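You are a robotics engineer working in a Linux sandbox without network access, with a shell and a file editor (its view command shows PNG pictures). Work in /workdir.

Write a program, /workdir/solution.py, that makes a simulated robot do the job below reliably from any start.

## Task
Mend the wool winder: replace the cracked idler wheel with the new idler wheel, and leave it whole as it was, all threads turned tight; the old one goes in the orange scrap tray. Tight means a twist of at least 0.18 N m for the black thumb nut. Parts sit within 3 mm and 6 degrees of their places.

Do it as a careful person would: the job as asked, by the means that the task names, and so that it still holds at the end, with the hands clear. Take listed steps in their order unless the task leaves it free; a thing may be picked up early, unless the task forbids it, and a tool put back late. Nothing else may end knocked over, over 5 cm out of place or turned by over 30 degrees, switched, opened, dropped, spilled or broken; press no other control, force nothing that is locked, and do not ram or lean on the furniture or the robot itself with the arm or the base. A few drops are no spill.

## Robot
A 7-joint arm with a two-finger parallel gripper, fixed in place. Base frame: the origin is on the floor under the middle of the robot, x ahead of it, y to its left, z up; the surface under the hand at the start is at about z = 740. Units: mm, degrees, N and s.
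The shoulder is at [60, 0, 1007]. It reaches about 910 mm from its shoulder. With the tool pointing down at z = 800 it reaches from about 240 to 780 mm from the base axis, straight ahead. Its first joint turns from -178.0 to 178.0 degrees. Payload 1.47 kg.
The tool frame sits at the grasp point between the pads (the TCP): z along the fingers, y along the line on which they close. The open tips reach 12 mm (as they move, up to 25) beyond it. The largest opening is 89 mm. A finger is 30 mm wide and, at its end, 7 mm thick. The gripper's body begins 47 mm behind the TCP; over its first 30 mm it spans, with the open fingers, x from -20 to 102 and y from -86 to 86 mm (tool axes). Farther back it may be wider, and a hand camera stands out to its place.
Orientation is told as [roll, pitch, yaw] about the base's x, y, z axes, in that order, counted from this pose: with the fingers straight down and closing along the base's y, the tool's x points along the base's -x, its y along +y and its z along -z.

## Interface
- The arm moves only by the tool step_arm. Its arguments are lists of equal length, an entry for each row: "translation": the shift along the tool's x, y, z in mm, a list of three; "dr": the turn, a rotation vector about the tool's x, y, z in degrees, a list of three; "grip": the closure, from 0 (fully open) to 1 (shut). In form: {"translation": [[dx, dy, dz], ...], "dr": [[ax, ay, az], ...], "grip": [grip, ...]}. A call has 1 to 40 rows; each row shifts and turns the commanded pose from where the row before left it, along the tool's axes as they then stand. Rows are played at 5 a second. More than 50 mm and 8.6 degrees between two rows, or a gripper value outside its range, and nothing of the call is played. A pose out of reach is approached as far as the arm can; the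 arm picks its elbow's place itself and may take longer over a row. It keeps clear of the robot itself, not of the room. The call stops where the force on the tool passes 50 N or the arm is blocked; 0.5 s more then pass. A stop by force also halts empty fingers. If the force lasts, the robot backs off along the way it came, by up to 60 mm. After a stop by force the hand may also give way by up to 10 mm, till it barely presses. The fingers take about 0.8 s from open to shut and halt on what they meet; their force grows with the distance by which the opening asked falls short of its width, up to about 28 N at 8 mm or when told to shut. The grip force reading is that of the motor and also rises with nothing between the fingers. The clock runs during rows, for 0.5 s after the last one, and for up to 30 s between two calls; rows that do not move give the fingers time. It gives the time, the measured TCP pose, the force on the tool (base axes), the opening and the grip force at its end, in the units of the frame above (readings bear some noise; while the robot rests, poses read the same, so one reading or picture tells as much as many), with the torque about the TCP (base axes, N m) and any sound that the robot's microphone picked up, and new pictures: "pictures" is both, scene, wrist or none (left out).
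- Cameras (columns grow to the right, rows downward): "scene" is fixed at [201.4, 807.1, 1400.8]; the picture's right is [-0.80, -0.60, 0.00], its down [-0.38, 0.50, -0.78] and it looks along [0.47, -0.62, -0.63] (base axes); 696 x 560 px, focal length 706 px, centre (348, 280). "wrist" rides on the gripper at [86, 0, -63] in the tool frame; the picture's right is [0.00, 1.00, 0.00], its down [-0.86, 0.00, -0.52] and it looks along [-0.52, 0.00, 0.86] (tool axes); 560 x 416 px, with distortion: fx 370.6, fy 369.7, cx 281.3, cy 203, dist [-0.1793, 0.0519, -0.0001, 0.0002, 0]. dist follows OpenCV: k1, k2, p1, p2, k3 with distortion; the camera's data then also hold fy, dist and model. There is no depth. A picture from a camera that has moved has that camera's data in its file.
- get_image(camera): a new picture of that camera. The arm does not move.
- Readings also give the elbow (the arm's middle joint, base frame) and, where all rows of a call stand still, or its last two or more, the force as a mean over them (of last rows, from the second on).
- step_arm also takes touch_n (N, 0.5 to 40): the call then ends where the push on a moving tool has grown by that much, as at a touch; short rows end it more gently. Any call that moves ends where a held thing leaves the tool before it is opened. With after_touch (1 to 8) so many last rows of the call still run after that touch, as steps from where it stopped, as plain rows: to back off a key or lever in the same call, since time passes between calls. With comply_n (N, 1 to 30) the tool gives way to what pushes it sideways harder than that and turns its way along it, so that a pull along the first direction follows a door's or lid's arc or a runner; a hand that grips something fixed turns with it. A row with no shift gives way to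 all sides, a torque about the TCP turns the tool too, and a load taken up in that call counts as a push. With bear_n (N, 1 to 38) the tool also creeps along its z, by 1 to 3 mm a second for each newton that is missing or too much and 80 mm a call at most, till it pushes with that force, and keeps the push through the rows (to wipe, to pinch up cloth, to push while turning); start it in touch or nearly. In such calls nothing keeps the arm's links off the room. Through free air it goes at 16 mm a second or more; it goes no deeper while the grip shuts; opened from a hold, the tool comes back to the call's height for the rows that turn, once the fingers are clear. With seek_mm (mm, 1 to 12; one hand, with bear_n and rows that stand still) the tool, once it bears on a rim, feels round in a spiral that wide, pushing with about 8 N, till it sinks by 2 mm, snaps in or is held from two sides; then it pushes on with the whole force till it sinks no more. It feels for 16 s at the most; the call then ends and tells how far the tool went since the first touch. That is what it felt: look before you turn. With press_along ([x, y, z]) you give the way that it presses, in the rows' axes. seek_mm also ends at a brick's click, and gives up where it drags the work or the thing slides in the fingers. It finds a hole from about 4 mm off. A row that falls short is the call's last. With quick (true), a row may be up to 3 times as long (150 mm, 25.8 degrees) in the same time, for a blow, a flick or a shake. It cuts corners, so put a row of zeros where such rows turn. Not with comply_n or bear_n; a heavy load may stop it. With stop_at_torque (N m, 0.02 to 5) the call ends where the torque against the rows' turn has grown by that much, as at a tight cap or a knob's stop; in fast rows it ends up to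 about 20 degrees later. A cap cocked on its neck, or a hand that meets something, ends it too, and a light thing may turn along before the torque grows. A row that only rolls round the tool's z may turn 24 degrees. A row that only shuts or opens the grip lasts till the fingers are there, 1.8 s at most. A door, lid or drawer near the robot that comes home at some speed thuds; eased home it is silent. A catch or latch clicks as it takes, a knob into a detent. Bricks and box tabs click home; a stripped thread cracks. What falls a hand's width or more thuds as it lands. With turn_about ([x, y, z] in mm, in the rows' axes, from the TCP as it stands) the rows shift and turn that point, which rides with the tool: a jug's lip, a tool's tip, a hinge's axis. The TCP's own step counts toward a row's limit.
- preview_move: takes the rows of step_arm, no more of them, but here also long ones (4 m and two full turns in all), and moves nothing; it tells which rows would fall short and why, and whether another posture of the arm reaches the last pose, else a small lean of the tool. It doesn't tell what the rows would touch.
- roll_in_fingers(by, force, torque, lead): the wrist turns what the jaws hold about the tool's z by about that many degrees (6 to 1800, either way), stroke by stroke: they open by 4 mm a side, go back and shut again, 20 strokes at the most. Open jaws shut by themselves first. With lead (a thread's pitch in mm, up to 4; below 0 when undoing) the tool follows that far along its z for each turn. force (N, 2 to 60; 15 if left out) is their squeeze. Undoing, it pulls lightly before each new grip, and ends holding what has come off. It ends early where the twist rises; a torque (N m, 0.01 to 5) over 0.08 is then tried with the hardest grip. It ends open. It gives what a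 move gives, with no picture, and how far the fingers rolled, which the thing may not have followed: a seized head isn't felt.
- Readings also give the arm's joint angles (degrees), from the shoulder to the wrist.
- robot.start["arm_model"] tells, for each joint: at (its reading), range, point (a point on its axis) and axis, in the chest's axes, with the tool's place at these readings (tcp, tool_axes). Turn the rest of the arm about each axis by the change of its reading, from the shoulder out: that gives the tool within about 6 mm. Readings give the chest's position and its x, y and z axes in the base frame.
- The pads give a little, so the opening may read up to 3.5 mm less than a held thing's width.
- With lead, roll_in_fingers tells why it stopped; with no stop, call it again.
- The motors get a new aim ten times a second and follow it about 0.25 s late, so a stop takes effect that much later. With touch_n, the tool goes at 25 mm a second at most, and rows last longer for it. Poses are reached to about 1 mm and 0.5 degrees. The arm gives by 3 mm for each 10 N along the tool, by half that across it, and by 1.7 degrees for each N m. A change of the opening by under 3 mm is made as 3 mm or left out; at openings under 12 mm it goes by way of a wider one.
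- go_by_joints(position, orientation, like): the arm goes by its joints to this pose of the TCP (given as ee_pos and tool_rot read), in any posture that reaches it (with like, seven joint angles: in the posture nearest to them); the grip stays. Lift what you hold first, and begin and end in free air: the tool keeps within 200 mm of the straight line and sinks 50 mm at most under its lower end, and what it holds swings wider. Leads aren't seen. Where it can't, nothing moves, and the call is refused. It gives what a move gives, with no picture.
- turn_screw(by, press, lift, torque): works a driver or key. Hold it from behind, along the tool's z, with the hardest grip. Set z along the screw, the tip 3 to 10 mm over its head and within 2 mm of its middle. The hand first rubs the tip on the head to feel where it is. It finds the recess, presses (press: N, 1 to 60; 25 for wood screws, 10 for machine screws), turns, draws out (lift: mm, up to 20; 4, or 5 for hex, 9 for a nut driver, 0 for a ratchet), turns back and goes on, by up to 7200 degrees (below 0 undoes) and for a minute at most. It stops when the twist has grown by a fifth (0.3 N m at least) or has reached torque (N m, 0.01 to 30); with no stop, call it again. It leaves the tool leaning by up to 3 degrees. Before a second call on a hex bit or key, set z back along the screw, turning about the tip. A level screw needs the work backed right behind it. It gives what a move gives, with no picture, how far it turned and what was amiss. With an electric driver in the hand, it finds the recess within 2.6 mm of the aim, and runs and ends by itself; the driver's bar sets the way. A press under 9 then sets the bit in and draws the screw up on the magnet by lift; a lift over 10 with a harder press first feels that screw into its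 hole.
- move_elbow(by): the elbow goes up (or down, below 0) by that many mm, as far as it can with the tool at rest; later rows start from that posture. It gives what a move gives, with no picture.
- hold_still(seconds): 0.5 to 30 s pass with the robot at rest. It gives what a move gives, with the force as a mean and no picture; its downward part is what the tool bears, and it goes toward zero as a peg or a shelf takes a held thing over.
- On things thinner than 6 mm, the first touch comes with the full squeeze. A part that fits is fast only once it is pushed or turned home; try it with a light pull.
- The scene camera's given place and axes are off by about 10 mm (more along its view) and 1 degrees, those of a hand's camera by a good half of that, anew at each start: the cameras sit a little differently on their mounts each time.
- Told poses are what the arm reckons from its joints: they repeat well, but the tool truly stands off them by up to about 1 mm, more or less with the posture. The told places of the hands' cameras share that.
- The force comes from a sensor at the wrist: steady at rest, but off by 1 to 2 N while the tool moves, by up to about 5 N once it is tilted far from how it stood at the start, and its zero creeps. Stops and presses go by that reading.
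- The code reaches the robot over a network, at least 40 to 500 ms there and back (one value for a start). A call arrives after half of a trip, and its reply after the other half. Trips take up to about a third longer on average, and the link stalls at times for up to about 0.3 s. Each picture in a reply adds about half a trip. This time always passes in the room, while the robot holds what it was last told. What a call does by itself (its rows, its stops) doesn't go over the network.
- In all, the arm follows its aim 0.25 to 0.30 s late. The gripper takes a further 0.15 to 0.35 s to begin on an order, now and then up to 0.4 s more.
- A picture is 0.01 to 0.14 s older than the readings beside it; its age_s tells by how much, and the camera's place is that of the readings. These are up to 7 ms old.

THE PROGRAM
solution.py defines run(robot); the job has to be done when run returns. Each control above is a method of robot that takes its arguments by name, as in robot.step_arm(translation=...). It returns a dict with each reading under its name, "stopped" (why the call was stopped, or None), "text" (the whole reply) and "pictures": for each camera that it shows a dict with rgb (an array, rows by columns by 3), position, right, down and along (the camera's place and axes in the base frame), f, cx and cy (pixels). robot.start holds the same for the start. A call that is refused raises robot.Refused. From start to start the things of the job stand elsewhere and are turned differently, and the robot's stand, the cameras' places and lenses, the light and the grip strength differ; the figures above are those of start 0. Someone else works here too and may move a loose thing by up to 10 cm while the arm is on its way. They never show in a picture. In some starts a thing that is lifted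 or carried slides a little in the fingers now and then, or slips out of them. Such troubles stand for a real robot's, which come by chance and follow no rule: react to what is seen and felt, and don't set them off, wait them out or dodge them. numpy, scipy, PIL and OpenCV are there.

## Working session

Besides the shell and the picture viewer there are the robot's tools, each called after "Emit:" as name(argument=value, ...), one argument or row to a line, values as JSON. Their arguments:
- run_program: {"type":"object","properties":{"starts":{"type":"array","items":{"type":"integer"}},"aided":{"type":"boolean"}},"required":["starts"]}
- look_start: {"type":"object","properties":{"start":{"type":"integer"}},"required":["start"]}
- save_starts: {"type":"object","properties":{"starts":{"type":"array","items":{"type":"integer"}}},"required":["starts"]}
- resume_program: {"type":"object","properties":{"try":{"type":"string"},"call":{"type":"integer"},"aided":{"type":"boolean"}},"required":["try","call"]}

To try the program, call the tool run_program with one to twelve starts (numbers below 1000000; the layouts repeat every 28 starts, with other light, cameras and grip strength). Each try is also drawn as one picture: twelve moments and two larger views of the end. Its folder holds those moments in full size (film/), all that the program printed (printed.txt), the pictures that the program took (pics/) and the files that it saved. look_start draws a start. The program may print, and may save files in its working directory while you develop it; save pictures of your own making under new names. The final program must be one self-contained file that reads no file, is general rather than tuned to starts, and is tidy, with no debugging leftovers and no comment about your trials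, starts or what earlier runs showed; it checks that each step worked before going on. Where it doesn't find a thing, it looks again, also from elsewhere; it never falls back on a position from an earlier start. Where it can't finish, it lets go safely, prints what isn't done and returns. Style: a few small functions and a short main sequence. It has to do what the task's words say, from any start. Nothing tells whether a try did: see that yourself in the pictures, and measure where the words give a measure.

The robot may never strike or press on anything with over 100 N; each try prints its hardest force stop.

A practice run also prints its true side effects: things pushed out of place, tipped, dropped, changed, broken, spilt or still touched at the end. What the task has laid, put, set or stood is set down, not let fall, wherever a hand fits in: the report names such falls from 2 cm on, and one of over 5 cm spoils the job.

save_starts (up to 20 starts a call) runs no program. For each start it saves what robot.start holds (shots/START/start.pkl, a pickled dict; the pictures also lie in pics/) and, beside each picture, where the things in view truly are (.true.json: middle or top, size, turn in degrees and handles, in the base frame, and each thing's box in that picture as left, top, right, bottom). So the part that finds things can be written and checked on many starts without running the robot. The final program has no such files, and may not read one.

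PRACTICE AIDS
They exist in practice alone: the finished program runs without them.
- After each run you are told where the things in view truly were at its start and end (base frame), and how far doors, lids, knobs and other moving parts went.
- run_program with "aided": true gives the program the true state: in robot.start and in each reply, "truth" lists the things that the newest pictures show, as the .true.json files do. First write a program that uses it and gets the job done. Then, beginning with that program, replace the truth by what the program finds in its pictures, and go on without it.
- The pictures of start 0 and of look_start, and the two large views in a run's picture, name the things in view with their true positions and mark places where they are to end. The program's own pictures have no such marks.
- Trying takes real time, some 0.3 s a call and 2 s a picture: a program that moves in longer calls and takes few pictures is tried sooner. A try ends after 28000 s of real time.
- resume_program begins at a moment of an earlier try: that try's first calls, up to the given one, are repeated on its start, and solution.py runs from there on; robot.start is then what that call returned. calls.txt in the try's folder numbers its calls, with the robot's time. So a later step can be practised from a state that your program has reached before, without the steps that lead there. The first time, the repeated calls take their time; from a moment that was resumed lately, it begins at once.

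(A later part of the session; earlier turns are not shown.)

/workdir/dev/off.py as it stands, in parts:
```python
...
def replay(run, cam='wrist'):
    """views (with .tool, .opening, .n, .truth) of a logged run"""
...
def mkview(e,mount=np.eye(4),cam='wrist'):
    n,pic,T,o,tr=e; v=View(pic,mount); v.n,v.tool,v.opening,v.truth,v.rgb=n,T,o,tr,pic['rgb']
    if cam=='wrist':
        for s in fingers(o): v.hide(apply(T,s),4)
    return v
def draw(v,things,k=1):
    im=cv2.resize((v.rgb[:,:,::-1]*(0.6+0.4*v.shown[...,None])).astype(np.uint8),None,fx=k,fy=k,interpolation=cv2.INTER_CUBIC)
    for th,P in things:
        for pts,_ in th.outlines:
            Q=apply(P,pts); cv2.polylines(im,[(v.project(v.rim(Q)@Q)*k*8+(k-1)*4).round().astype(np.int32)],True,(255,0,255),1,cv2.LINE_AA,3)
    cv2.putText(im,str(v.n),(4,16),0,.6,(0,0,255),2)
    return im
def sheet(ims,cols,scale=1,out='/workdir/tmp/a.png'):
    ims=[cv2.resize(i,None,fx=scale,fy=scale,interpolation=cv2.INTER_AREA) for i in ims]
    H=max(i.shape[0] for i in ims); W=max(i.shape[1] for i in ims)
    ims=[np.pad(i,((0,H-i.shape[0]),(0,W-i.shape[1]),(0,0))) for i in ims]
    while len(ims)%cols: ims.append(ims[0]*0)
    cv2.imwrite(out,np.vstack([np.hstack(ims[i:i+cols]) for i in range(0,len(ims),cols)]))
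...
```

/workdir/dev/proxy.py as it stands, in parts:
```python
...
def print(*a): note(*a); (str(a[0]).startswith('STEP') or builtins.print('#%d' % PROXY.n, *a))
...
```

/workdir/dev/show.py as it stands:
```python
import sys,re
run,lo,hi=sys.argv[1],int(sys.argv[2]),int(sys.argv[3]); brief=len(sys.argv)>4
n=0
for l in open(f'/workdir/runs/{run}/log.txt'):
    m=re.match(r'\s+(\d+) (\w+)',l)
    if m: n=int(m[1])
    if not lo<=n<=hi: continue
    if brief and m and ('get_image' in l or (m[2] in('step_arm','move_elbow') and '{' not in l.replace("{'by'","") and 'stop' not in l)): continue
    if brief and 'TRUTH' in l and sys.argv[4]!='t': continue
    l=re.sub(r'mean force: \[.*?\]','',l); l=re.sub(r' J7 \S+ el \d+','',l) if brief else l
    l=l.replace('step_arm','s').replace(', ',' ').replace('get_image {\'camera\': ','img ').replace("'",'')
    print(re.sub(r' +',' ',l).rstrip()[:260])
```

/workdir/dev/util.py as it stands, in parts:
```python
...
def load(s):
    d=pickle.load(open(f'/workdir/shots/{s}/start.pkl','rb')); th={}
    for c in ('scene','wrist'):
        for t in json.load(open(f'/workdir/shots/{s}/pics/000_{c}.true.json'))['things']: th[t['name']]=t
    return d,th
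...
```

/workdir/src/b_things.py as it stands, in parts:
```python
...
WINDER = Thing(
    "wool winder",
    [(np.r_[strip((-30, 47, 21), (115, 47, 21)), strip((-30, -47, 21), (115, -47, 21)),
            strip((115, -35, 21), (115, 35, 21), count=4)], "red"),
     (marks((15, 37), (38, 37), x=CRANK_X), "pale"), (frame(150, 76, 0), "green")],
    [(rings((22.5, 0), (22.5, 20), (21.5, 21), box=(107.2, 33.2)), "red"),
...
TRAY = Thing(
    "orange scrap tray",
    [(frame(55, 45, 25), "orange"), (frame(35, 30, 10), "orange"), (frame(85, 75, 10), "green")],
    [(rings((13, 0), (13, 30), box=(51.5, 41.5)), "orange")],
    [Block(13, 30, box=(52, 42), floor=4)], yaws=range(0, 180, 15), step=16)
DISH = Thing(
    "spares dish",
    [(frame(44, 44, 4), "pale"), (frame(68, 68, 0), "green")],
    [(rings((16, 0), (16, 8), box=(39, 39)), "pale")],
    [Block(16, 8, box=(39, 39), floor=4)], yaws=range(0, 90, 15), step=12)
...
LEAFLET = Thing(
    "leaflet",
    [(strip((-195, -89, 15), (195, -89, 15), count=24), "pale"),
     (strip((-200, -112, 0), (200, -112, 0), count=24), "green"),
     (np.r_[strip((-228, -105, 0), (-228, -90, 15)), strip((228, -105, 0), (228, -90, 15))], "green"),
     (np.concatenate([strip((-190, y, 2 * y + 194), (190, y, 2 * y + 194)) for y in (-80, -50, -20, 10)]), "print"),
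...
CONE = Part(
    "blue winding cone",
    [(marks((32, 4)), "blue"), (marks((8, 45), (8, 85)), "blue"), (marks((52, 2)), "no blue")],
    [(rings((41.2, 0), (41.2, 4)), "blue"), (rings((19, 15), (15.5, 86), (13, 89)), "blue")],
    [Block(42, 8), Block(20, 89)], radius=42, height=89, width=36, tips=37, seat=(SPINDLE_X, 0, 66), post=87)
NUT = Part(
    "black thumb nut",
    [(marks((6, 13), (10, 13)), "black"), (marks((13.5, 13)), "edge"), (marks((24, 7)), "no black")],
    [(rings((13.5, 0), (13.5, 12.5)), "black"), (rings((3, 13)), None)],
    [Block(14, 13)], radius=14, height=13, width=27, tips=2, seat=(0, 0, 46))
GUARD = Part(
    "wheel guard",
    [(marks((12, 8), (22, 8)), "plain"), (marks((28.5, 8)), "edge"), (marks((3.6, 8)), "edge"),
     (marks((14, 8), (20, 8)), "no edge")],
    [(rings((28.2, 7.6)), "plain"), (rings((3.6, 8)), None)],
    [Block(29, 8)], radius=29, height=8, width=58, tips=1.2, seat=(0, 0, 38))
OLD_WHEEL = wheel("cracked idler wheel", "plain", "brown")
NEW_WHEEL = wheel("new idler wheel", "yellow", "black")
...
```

View /workdir/runs/011_start0/film.png

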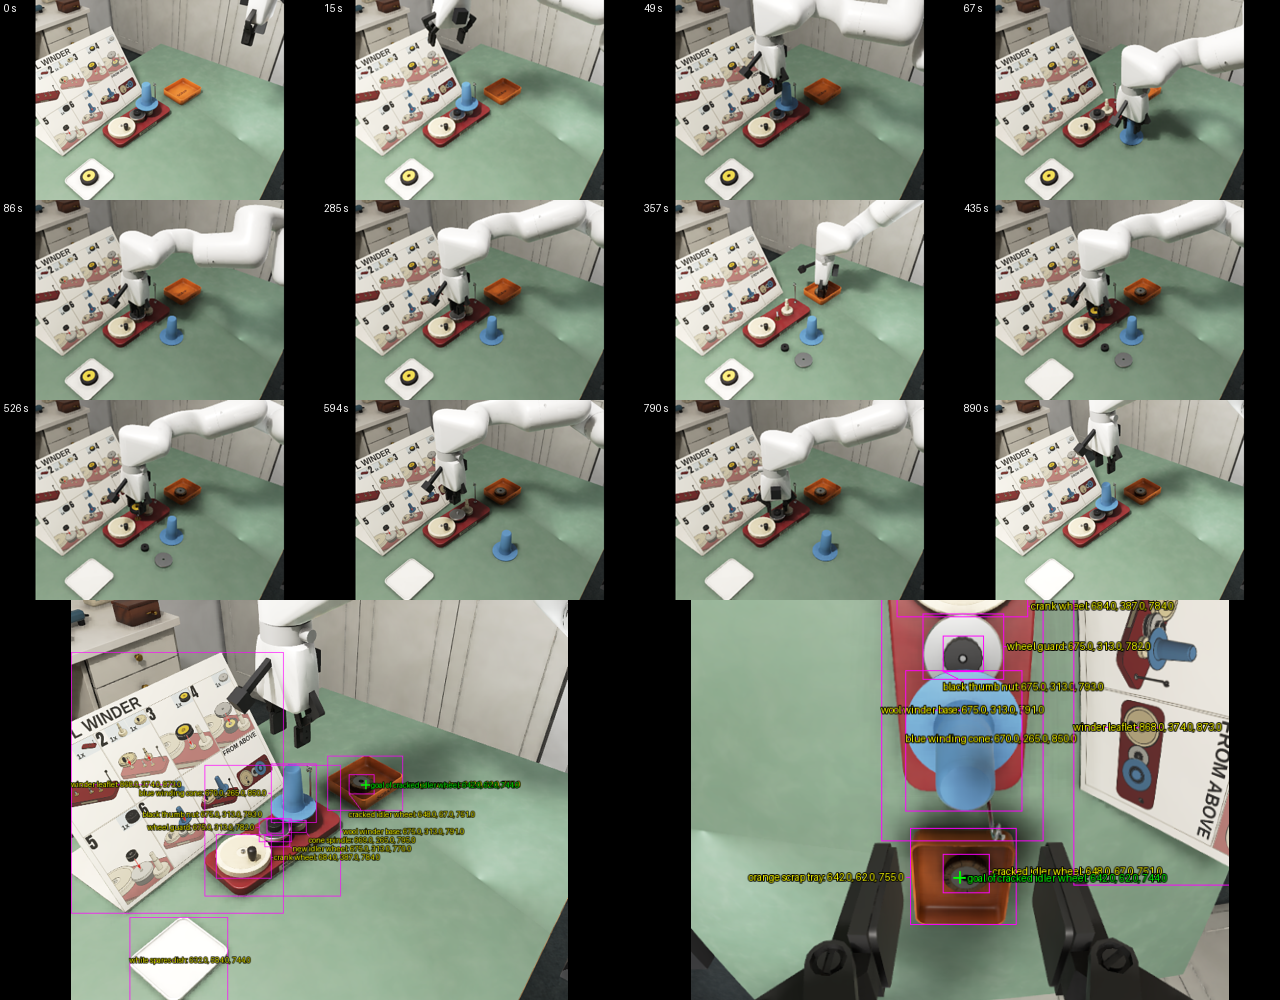

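```bash
cd /workdir && sed -i "s/    print(re.sub/    l=re.sub(r'stopped in row (\\\\d+): the force on the tool changed.*',r'touch@\\\\1',l); l=re.sub(r' moved \\\\[.*?\\\\] \\\\[.*?\\\\]','',l) if brief and 'winder' in l else l\n    print(re.sub/" dev/show.py && python3 dev/show.py 011_start27 0 300 b | grep -v "search" | cut -c1-200; python3 dev/show.py 011_start15 0 300 b | grep -v search | cut -c1-200
```

```text
 0 start 0 t 0.0 p [249.0 339.1 1113.2] r [0.0 0.0 0.0] F [0.0 0.1 -0.1] Tz 0.0 o 88.9
 fit wool winder 4 0.68 [656.1 325.5 740. ] err [0.1 0.5 0.5] z 0.0 tilt 0.0/0 mount [0.5 6.6 5.4] [0.46 0.76 -0.59]
 fit leaflet 4 0.62 [857.8 388. 740. ] moved [ 2.7 -8.9 0. ] [0. 0. 0.8] err [ 1.8 3. -0.2] z 0.0 tilt 0.0/0
 fit orange scrap tray 4 0.53 [612.5 69. 740. ] moved [-0.2 1.8 0. ] [0. 0. 0.5] err [ 0.5 -2. 179.1] z 0.0 tilt 0.0/None
 fit spares dish 4 0.69 [633.1 647. 740. ] moved [-4.2 3. 0. ] [0. 0. 8.1] err [-1.9 3. 91.1] z 0.0 tilt 0.0/0
 fit new idler wheel 4 0.72 [633.9 641. 744. ] moved [-0.1 1.6 0. ] [0. 0. 0.] err [-1.1 -3. 0. ] z 0.0 tilt 0.0/0
 fit wool winder 7 0.69 [656. 325.8 740. ] err [0. 0.8 0.4] z 0.0 tilt 0.0/0 mount [1.3 3.8 4.4] [0.05 0.61 -0.53]
STEP take_off blue winding cone
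 fit wool winder 1 0.49 [655.8 324.8 740. ] err [-0.2 -0.2 0.3] z 0.0 tilt 0.0/0
 25 s 9 {touch_n: 5} t 52.0 p [651.9 276.4 867.5] r [0.0 0.1 -94.7] F [0.1 0.1 0.1] Tz 0.0 o 53.8
 fit blue winding cone 1 0.55 [652. 277. 806.] moved [-0.5 0.2 0. ] [0. 0. 0.] err [ 0. -0. 0.] z 0.0 tilt 0.0/0
 31 s 19 {touch_n: 2.5} t 63.2 p [516.1 305.1 802.3] r [0.0 0.1 -89.8] F [0.0 -0.3 0.9] Tz 0.0 o 35.5 touch@12
STEP take_off black thumb nut
 fit wool winder 1 0.67 [656.2 324.8 740. ] err [ 0.2 -0.2 0.4] z 0.0 tilt 0.0/0
 42 s 7 {touch_n: 5} t 79.1 p [656.3 324.6 813.0] r [-0.1 0.1 -94.8] F [0.0 0.2 0.1] Tz 0.01 o 45.2
 45 roll_in_fingers 0 {by: -720 lead: -1 force: 25} t 144.8 p [655.9 325.6 815.9] r [0.9 -0.1 -94.5] F [0.0 -0.1 0.1] Tz 0.0 o 41.0 ;fingers rolled: -720.0;strokes: 6
 46 roll_in_fingers 0 {by: -720 lead: -1 force: 25} t 212.0 p [655.6 325.5 818.2] r [1.1 -0.1 -94.0] F [0.1 -0.1 0.0] Tz 0.0 o 41.0 ;fingers rolled: -720.0;strokes: 6
 47 roll_in_fingers 0 {by: -720 lead: -1 force: 25} t 277.3 p [655.2 325.4 825.3] r [2.1 0.0 -93.6] F [0.2 -0.2 -0.1] Tz 0.0 o 26.9 fingers rolled: -720.0;strokes: 6;stopped: it has come off its threa
 fit black thumb nut 1 0.81 [656.6 325.8 798.2] moved [-0.6 0.4 -0. ] [ 0. -0. -0.] err [0.6 0.8 0. ] z 1.2 tilt 2.1/1
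 53 s 19 {touch_n: 2.5} t 287.7 p [556.0 404.4 765.0] r [0.0 0.1 -44.9] F [0.4 -0.2 0.6] Tz 0.01 o 26.5 touch@14
STEP take_off wheel guard
 fit wool winder 1 0.67 [655.9 324.6 740. ] err [-0.1 -0.4 0.4] z 0.0 tilt 0.0/0
 64 s 6 {touch_n: 5} t 303.3 p [656.0 324.5 800.6] r [0.0 0.1 -94.9] F [0.1 -0.1 0.2] Tz 0.01 o 76.0
 fit wheel guard 1 0.63 [656. 323.8 778. ] moved [0.8 0.1 0. ] [0. 0. 0.] err [-0. -1.2 0. ] z 0.0 tilt 0.0/0
 70 s 19 {touch_n: 2.5} t 315.8 p [556.0 485.7 762.3] r [-0.1 0.0 -75.1] F [-0.3 -0.2 0.6] Tz 0.01 o 58.1 touch@13
STEP scrap cracked idler wheel
 fit wool winder 1 0.66 [655.9 324.5 740. ] err [-0.1 -0.5 0.4] z 0.0 tilt 0.0/0
 81 s 7 {touch_n: 5} t 331.2 p [656.5 324.6 788.8] r [0.0 -0.2 -94.7] F [0.1 0.1 0.2] Tz 0.01 o 69.8
 fit cracked idler wheel 1 0.67 [656.5 324.3 763. ] moved [0.2 0.6 0. ] [0. 0. 0.] err [ 0.5 -0.7 0. ] z 0.0 tilt 0.0/1
 fit orange scrap tray 1 0.73 [609.6 70.3 740. ] moved [-2.4 2.7 0. ] [ 0. 0. -1.8] err [ -2.4 -0.7 -179.8] z 0.0 tilt 0.0/None
 90 s 19 {touch_n: 2.5} t 347.3 p [610.3 70.2 769.5] r [-0.4 -0.1 -157.0] F [-0.1 -0.4 0.8] Tz 0.02 o 50.7 touch@13
STEP put_on new idler wheel
 fit new idler wheel 1 0.82 [634.6 643.7 744. ] moved [0.1 0.7 0. ] [0. 0. 0.] err [-0.4 -0.3 0. ] z 0.0 tilt 0.0/0
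 102 s 7 {touch_n: 5} t 367.6 p [631.8 637.6 772.7] r [0.5 48.0 -119.6] F [-0.6 0.1 -0.5] Tz -0.04 o 69.8
 fit new idler wheel 1 0.61 [635.7 643.8 744. ] moved [-0.6 0.9 0. ] [ 0. 0. -0.] err [-0.3 -0.2 -0. ] z 0.0 tilt 0.0/0
 108 s 20 {touch_n: 2.5} t 379.3 p [472.1 539.4 768.5] r [0.4 47.9 -119.8] F [-0.2 0.2 0.1] Tz -0.02 o 51.9 touch@14
 fit new idler wheel 1 0.92 [474.9 545.2 740. ] moved [ 1. -0.3 0. ] [0. 0. 0.] err [-1.1 -0.8 0. ] z 0.0 tilt 0.0/0
 119 s 7 {touch_n: 5} t 395.6 p [475.4 545.2 764.7] r [-0.1 0.0 -119.9] F [0.2 -0.1 -0.1] Tz 0.01 o 69.8
 fit new idler wheel 1 0.89 [475.2 545.1 740. ] moved [-0. 0.3 0. ] [ 0. 0. -0.] err [-0.8 -0.9 -0. ] z 0.0 tilt 0.0/0
 fit wool winder 1 0.96 [655.5 324.5 740. ] err [-0.5 -0.5 0. ] z 0.0 tilt 0.0/0
 fit new idler wheel 1 0.93 [656.9 337.9 854.9] moved [ 0.7 -0.3 -0.6] [-0.2 -0.5 -0. ] err [-0.1 -1.1 -0. ] z -0.1 tilt 0.6/0
 fit new idler wheel 1 0.95 [654.9 323.2 805.5] moved [ 0.8 0.1 -0.4] [ 0. -0.3 0. ] err [-0.1 -1.8 -0. ] z -0.5 tilt 0.5/0
 129 s 33 {touch_n: 4} t 412.3 p [655.6 324.5 795.6] r [-0.4 0.1 -95.3] F [3.0 1.9 -1.9] Tz 0.01 o 51.9 touch@25
 130 s 3 {bear_n: 6 seek_mm: 3} t 426.4 p [655.5 325.3 788.1] r [-0.7 -0.8 -96.1] F [-0.3 -0.8 1.6] Tz 0.01 o 51.9 ;the tool went since the first touch: [0.0 1.0 0.1];stopped in row 3: it sank and bea
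 131 s 4 {touch_n: 4} t 427.5 p [655.9 325.6 788.1] r [-0.6 -0.7 -96.1] F [0.0 -0.6 0.6] Tz 0.0 o 51.9 touch@3
 fit new idler wheel 1 0.73 [655.9 325.4 763.1] moved [-0.4 0.1 -0.2] [0. 0.2 0. ] err [-0.1 -0.6 -0. ] z 0.1 tilt 0.7/0
STEP put_on wheel guard
 fit wheel guard 1 0.78 [555.9 485.4 740. ] moved [-0.3 0.5 0. ] [0. 0. 0.] err [-0.1 -0.6 0. ] z 0.0 tilt 0.0/0
 143 s 6 {touch_n: 5} t 443.6 p [556.6 485.9 764.7] r [0.1 0.2 -75.2] F [-0.1 -0.7 3.1] Tz -0.01 o 76.4
MISHAP the fingers have missed the wheel guard
STEP put_on wheel guard
 fit wheel guard 1 0.22 [571.8 499. 740. ] moved [2.5 0.3 0. ] [0. 0. 0.] err [-17.2 -18. 0. ] z 0.0 tilt 0.0/0
 fit wheel guard 1 0.85 [588.9 516.2 740. ] moved [ 0.9 -1.2 0. ] [0. 0. 0.] err [-0.1 -0.8 0. ] z 0.0 tilt 0.0/0
 fit wheel guard 1 0.90 [588.8 516.6 740. ] moved [-0.1 -0.2 0. ] [0. 0. 0.] err [-0.2 -0.4 0. ] z 0.0 tilt 0.0/0
 158 s 6 {touch_n: 5} t 464.2 p [588.4 518.7 766.6] r [-0.1 19.8 -75.1] F [0.2 0.0 0.5] Tz 0.03 o 76.0
 fit wheel guard 1 0.78 [588.9 516.9 740. ] moved [-0.2 0.3 0. ] [ 0. 0. -0.] err [-0.1 -0.1 0. ] z 0.0 tilt 0.0/0
 164 s 19 {touch_n: 2.5} t 474.5 p [555.4 486.2 766.8] r [0.0 19.8 -75.1] F [0.1 0.0 0.3] Tz 0.03 o 57.3 touch@13
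 fit wheel guard 1 0.78 [555.8 484. 740. ] moved [ 0.6 -0.5 0. ] [0. 0. 0.] err [-0.2 -1. 0. ] z 0.0 tilt 0.0/0
 175 s 6 {touch_n: 5} t 489.1 p [555.9 484.5 762.2] r [-0.1 0.2 -74.8] F [0.3 -0.4 0.3] Tz 0.01 o 75.7
 fit wheel guard 1 0.78 [556.1 484.1 740. ] moved [0. 0.3 0. ] [0. 0. 0.] err [ 0.1 -0.9 0. ] z 0.0 tilt 0.0/0
 fit wool winder 1 0.97 [655.5 324.6 740. ] err [-0.5 -0.4 0.1] z 0.0 tilt 0.0/0
 fit wheel guard 1 0.84 [655.7 336.4 853.5] moved [ 2.9 -0.1 -1.9] [ 0. -1. -0.] err [-0.3 -3.6 0. ] z -1.5 tilt 1.1/0
 fit wheel guard 1 0.87 [655.5 321.4 804.2] moved [ 2.7 -0.2 -2.1] [ 0.3 -1.2 -0. ] err [-0.5 -3.6 0. ] z -1.8 tilt 1.3/0
 185 s 23 {touch_n: 4} t 505.1 p [656.0 325.0 800.6] r [0.2 0.0 -94.8] F [0.2 -0.4 0.5] Tz 0.01 o 57.3 touch@22
 fit wheel guard 1 0.72 [656.6 327.8 781.4] moved [-2.8 0.2 3.1] [0.2 1.3 0. ] err [0.6 2.8 0. ] z 3.4 tilt 1.5/0
STEP put_on black thumb nut
 fit black thumb nut 1 0.67 [556.5 403.8 740. ] moved [-0.6 -0.6 0. ] [0. 0. 0.] err [ 0.5 -0.2 0. ] z 0.0 tilt 0.0/0
 197 s 7 {touch_n: 5} t 521.7 p [556.3 403.5 766.2] r [-0.2 0.2 -44.9] F [0.3 -0.5 0.3] Tz 0.01 o 45.2
 fit black thumb nut 1 0.86 [556. 403.6 740. ] moved [-0.2 -0.5 0. ] [0. 0. 0.] err [ 1. -0.4 0. ] z 0.0 tilt 0.0/0
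 fit wool winder 1 0.68 [655.4 324.4 740. ] err [-0.6 -0.6 -0. ] z 0.0 tilt 0.0/0
 fit black thumb nut 1 0.79 [656.7 337.8 854.5] moved [ 1.5 -0.1 -0.2] [-0.1 -3.4 0. ] err [-0.3 -2.2 -0. ] z -0.5 tilt 3.8/0
 fit black thumb nut 1 0.98 [654.6 322.4 804.9] moved [ 1.7 0.4 -0.9] [-0.1 -0.1 -0. ] err [-0.4 -2.6 0. ] z -1.1 tilt 0.1/0
 207 s 13 {touch_n: 4} t 534.8 p [655.8 324.4 819.3] r [-0.1 0.4 -95.0] F [0.9 0.1 0.9] Tz 0.02 o 26.5 touch@13
 fit black thumb nut 1 0.89 [656.2 326.8 794.5] moved [-2.1 0.3 1.9] [-0.1 1.9 -0. ] err [0.2 1.8 0. ] z 2.5 tilt 2.1/0
 209 roll_in_fingers 0 {by: 720 lead: 1 force: 25 torque: 0.25} t 578.0 p [655.6 325.2 817.6] r [-0.8 -0.8 84.4] F [0.4 -0.1 0.1] Tz 0.01 o 41.0 ;fingers rolled: 720.0;strokes: 5
 210 roll_in_fingers 0 {by: 720 lead: 1 force: 25 torque: 0.25} t 631.4 p [656.3 325.7 815.2] r [-1.1 -0.7 84.2] F [0.3 -0.2 0.1] Tz 0.0 o 41.0 ;fingers rolled: 720.0;strokes: 5
 211 roll_in_fingers 0 {by: 720 lead: 1 force: 25 torque: 0.25} t 683.8 p [655.4 327.1 813.0] r [-1.6 -0.9 83.7] F [0.2 -0.2 0.1] Tz 0.01 o 41.0 ;fingers rolled: 720.0;strokes: 5
 212 roll_in_fingers 0 {by: 720 lead: 1 force: 25 torque: 0.25} t 696.8 p [655.5 327.1 813.0] r [-1.2 -0.8 80.4] F [0.6 -0.3 -0.1] Tz 0.01 o 41.0 ;fingers rolled: 1.0;strokes: 2;stopped: the twist at 
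twist 0.3 height 786.4039756146882
STEP put_on blue winding cone
 fit blue winding cone 1 0.02 [506.1 306.5 740. ] moved [1.2 0.9 0. ] [0. 0. 0.] err [-9.9 0.5 0. ] z 0.0 tilt 0.0/0
 fit blue winding cone 1 0.02 [506.1 306.5 740. ] moved [1.2 0.9 0. ] [0. 0. 0.] err [-9.9 0.5 0. ] z 0.0 tilt 0.0/0
 fit blue winding cone 4 0.51 [515.9 305.7 740. ] moved [1.7 8.2 0. ] [0. 0. 0.] err [-0.1 -0.3 0. ] z 0.0 tilt 0.0/0
 fit blue winding cone 1 0.63 [516.9 305.6 740. ] moved [-5. 3.2 0. ] [0. 0. 0.] err [ 0.9 -0.4 0. ] z 0.0 tilt 0.0/0
 237 s 9 {touch_n: 5} t 738.4 p [517.8 305.6 802.5] r [0.1 -0.3 -15.0] F [0.2 -0.3 0.4] Tz 0.0 o 53.4
 fit blue winding cone 1 0.47 [517.1 305.6 740. ] moved [0.2 0.1 0. ] [0. 0. 0.] err [ 1.1 -0.4 0. ] z 0.0 tilt 0.0/0
 fit wool winder 1 1.00 [655.2 324.4 740. ] err [-0.8 -0.6 0.1] z 0.0 tilt 0.0/0
 fit blue winding cone 1 0.54 [657.2 342.1 841.2] moved [ -1.1 0.2 -12.8] [-0.4 2.3 0. ] err [-0.8 1.1 0. ] z 2.2 tilt 2.7/1
 fit blue winding cone 1 0.55 [650.5 276.8 821.2] moved [ -0.9 0.2 -13.2] [-0.5 1.5 -0. ] err [-0.5 0.8 0. ] z 2.2 tilt 1.6/0
 248 s 23 {touch_n: 4} t 753.4 p [651.9 275.5 883.1] r [0.1 -0.4 -94.9] F [0.3 -0.5 0.9] Tz 0.01 o 33.5 touch@13
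 249 s 3 {bear_n: 6 seek_mm: 3} t 770.7 p [649.8 274.5 883.1] r [0.8 -0.1 -95.9] F [3.3 -0.3 5.3] Tz 0.0 o 33.5 ;the tool went since the first touch: [-2.1 -0.9 0.0]
 250 s 14 {touch_n: 4} t 772.1 p [649.6 275.0 883.2] r [0.9 -0.4 -94.9] F [3.3 0.6 0.2] Tz -0.01 o 33.5 touch@4
 251 s 3 {bear_n: 6 seek_mm: 3} t 789.4 p [653.0 273.0 883.0] r [-0.6 0.5 -93.9] F [1.1 2.2 5.3] Tz -0.01 o 33.5 ;the tool went since the first touch: [3.3 -1.8 0.0]
 252 s 14 {touch_n: 4} t 790.6 p [652.7 273.4 883.0] r [-0.4 0.3 -94.7] F [0.5 -0.1 1.1] Tz 0.0 o 33.5 touch@3
 253 s 3 {bear_n: 6 seek_mm: 3} t 807.9 p [650.6 275.8 882.8] r [0.1 0.1 -95.6] F [1.4 -2.3 6.6] Tz 0.0 o 33.5 ;the tool went since the first touch: [-2.2 2.3 -0.1]
 254 s 14 {touch_n: 4} t 809.4 p [650.3 275.7 882.7] r [0.1 0.2 -95.0] F [2.2 -1.8 0.4] Tz -0.03 o 33.5 touch@4
 255 s 3 {bear_n: 6 seek_mm: 3} t 826.7 p [653.1 276.1 882.7] r [-0.9 0.2 -95.9] F [-0.2 -1.0 6.6] Tz 0.0 o 33.5 ;the tool went since the first touch: [3.0 -0.1 0.1]
MISHAP the blue winding cone does not go on its post
 258 s 19 {touch_n: 2.5} t 832.4 p [515.1 303.8 816.8] r [-0.1 -0.3 -90.0] F [0.5 -0.5 0.8] Tz 0.0 o 33.5 touch@3
STEP put_on blue winding cone
 fit blue winding cone 1 0.54 [515.1 304.4 740. ] moved [6.4 4.6 0. ] [0. 0. 0.] err [ 0.1 -0.6 0. ] z 0.0 tilt 0.0/0
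 269 s 9 {touch_n: 5} t 847.5 p [515.3 304.3 801.8] r [0.2 -0.1 -90.0] F [0.6 -0.5 0.5] Tz 0.0 o 53.8
 fit blue winding cone 1 0.43 [515.2 304. 740. ] moved [0.4 0.1 0. ] [0. 0. 0.] err [ 0.2 -1. 0. ] z 0.0 tilt 0.0/0
 fit wool winder 1 1.00 [655.1 324.5 740. ] err [-0.9 -0.5 0. ] z 0.0 tilt 0.0/0
 fit blue winding cone 1 0.45 [656.9 341.5 856. ] moved [-2.1 0.1 1.4] [-0.2 3.5 0. ] err [-0.1 1.5 0. ] z 2.0 tilt 3.8/0
 fit blue winding cone 1 0.65 [651.4 277.4 835.5] moved [-1.8 0.3 1.3] [-0.1 1.3 -0. ] err [0.4 0.4 0. ] z 1.5 tilt 1.3/0
 279 s 23 {touch_n: 4} t 863.1 p [651.6 276.2 868.1] r [0.4 -0.1 -94.9] F [0.5 -0.5 0.6] Tz 0.01 o 35.5 touch@23
 fit blue winding cone 1 0.59 [651.9 277.7 806.8] moved [-1.8 0.2 0.6] [ 0. 1.3 -0. ] err [-0.1 0.7 0. ] z 0.8 tilt 1.3/0
real 1342.7848851680756 cpu 26.067069553
 0 start 0 t 0.0 p [420.0 330.2 1019.1] r [0.0 0.0 0.0] F [-0.1 0.0 0.0] Tz 0.0 o 88.7
 fit wool winder 4 0.69 [507.2 395.5 740. ] err [ 0.2 -0.5 -1.2] z 0.0 tilt 0.0/0 mount [-0.2 6.5 -8.9] [0.55 0.2 1.73]
 fit leaflet 4 0.70 [373. 218.2 740. ] moved [ 3. -10.3 0. ] [0. 0. 1.3] err [-5. 1.2 -1.4] z 0.0 tilt 0.0/0
 fit orange scrap tray 4 0.55 [350. 576.5 740. ] moved [-1.8 -2.3 0. ] [ 0. 0. -0.7] err [ 2. 4.5 -0.7] z 0.0 tilt 0.0/None
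 fit spares dish 4 0.69 [774.9 200.2 740. ] moved [ 4.7 -5.1 0. ] [0. 0. 6.4] err [ -2.1 -8.8 -91.3] z 0.0 tilt 0.0/0
 fit new idler wheel 4 0.61 [771.9 203.2 744. ] moved [ 0.3 -2.4 0. ] [0. 0. 0.] err [-5.1 -5.8 -0. ] z 0.0 tilt 0.0/0
 fit wool winder 7 0.69 [507.9 395.4 740. ] err [ 0.9 -0.6 -0.4] z 0.0 tilt 0.0/0 mount [ -1.6 4.9 -10.5] [0.31 0.64 0.83]
STEP take_off blue winding cone
 fit wool winder 1 0.33 [534.1 382.7 740. ] err [ 27.1 -13.3 -0.4] z 0.0 tilt 0.0/0
 fit wool winder 1 0.21 [530.1 381.7 740. ] err [ 23.1 -14.3 -2.7] z 0.0 tilt 0.0/0
 fit wool winder 1 0.62 [507.6 395.6 740. ] err [ 0.6 -0.4 -0.4] z 0.0 tilt 0.0/0
 fit wool winder 1 0.52 [507.4 395.2 740. ] err [ 0.4 -0.8 -0.4] z 0.0 tilt 0.0/0
 28 s 9 {touch_n: 5} t 51.0 p [463.8 416.1 867.7] r [0.0 -0.1 154.7] F [0.1 0.1 0.0] Tz 0.0 o 53.9
 fit blue winding cone 1 0.38 [464.2 416. 806. ] moved [-0.5 -0.3 0. ] [ 0. 0. -0.] err [ 0.2 -0. -0. ] z 0.0 tilt 0.0/0
 35 s 19 {touch_n: 2.5} t 65.6 p [227.1 495.0 802.0] r [-0.2 0.0 -180.0] F [0.2 0.1 -0.1] Tz -0.01 o 35.7 touch@12
STEP take_off black thumb nut
 fit wool winder 1 0.79 [507.1 395.5 740. ] err [ 0.1 -0.5 -0.3] z 0.0 tilt 0.0/0
 47 s 7 {touch_n: 5} t 83.8 p [507.2 395.9 812.9] r [0.1 0.1 154.6] F [0.1 0.0 -0.1] Tz 0.0 o 44.4
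 50 roll_in_fingers 0 {by: -720 lead: -1 force: 25} t 141.0 p [507.3 395.5 814.7] r [-0.2 -0.3 -25.6] F [0.2 0.1 -0.1] Tz 0.0 o 40.9 ;fingers rolled: -720.0;strokes: 5
 51 roll_in_fingers 0 {by: -720 lead: -1 force: 25} t 205.8 p [507.0 395.7 817.3] r [0.1 -0.4 -25.7] F [0.3 0.3 0.0] Tz 0.0 o 40.9 ;fingers rolled: -720.0;strokes: 5
 52 roll_in_fingers 0 {by: -720 lead: -1 force: 25} t 271.7 p [507.6 395.0 819.1] r [0.3 -0.5 -25.3] F [0.2 0.2 0.1] Tz -0.02 o 40.9 ;fingers rolled: -720.0;strokes: 5
 53 roll_in_fingers 0 {by: -720 lead: -1 force: 25} t 290.5 p [507.2 395.0 825.3] r [-0.2 -0.9 44.5] F [0.3 0.1 -0.2] Tz -0.02 o 26.7 fingers rolled: -250.0;strokes: 2;stopped: it has come off its thr
 fit black thumb nut 1 0.80 [507.6 395.7 798.2] moved [0.5 0.4 0. ] [-0. -0. -0.] err [ 0.6 0.7 -0. ] z 0.2 tilt 0.9/1
 60 s 19 {touch_n: 2.5} t 301.9 p [547.1 494.8 767.1] r [0.2 -0.1 15.2] F [0.2 0.0 0.8] Tz -0.01 o 26.7 touch@13
STEP take_off wheel guard
 fit wool winder 1 0.74 [507.3 395.5 740. ] err [ 0.3 -0.5 -0.3] z 0.0 tilt 0.0/0
 73 s 6 {touch_n: 5} t 325.0 p [507.5 396.1 800.5] r [0.1 0.0 154.6] F [0.3 0.2 0.1] Tz -0.01 o 76.3
 fit wheel guard 1 0.63 [506.4 396. 778. ] moved [ 0.9 -0. 0. ] [0. 0. 0.] err [-1.6 -0. -0. ] z 0.0 tilt 0.0/0
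Traceback (most recent call last):
 File "solution.py" line 963 in run
 try: job(PROXY)
 ~~~^^^^^^^
 File "solution.py" line 899 in run
 step(bench part)
 ~~~~^^^^^^^^^^^^^
 File "solution.py" line 851 in take_off
 park(bench)
 ~~~~^^^^^^^
 File "solution.py" line 806 in park
 set_down(bench min(options)[2])
 ~~~~~~~~^^^^^^^^^^^^^^^^^^^^^^^^
 File "solution.py" line 786 in set_down
 stop = arm.slide(raised(tool -12) step=1.5 touch_n=2.5)
 File "solution.py" line 508 in slide
 return self.follow([self.aim @ pose(s * change[:3 3] s * turn_of(change)) for s in shares] **options)
 ~~~~~~~~~~~^^^^^^^^^^^^^^^^^^^^^^^^^^^^^^^^^^^^^^^^^^^^^^^^^^^^^^^^^^^^^^^^^^^^^^^^^^^^^^^^^^^^^^
 File "solution.py" line 495 in follow
 reply = self.robot.s(translation=[step[:3 3].tolist() for step in steps],
 File "solution.py" line 957 in call
 r = getattr(s.robot name)(**kw); s.take(name kw r); return r
 ~~~~~~^^^^^^^^^^^^^
 File "solution.py" line 945 in take
 if old and centre in t and (norm(np.subtract(old[centre] t[centre])) > 2.5 or abs(old[tilt] - t[tilt]) > 2):
 ~~~^^^^^^^^
KeyError: tilt

real 581.6381702423096 cpu 12.572040599
```

```bash
cd /workdir && cat >> dev/off.py <<'E'
THINGS={t.name:t for t in (WINDER,TRAY,DISH,LEAFLET,CONE,NUT,GUARD,OLD_WHEEL,NEW_WHEEL)}
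def fitsheet(run,pred=lambda f:True,cols=6,scale=.56,lo=0,hi=1e9):
    E={e[0]:e for e in replay(run)[0]}; ims=[]
    for f in pickle.load(open(f'/workdir/runs/{run}/fits.pkl','rb')):
        n,vs,name,guess,P,sh,spread,mount=f
        if len(vs)==1 and pred(f) and lo<=n<=hi and vs[0] in E:
            im=draw(mkview(E[vs[0]],mount),[(THINGS[name],P)]); cv2.putText(im,'%s %.2f'%(name[-12:],sh),(60,16),0,.6,(0,0,255),2); ims.append(im)
    sheet(ims,cols,scale); return len(ims)
E
python3 -c "
exec(open('/workdir/dev/off.py').read())
print(fitsheet('011_start27',lo=20,hi=250))"
```

```text
41
```

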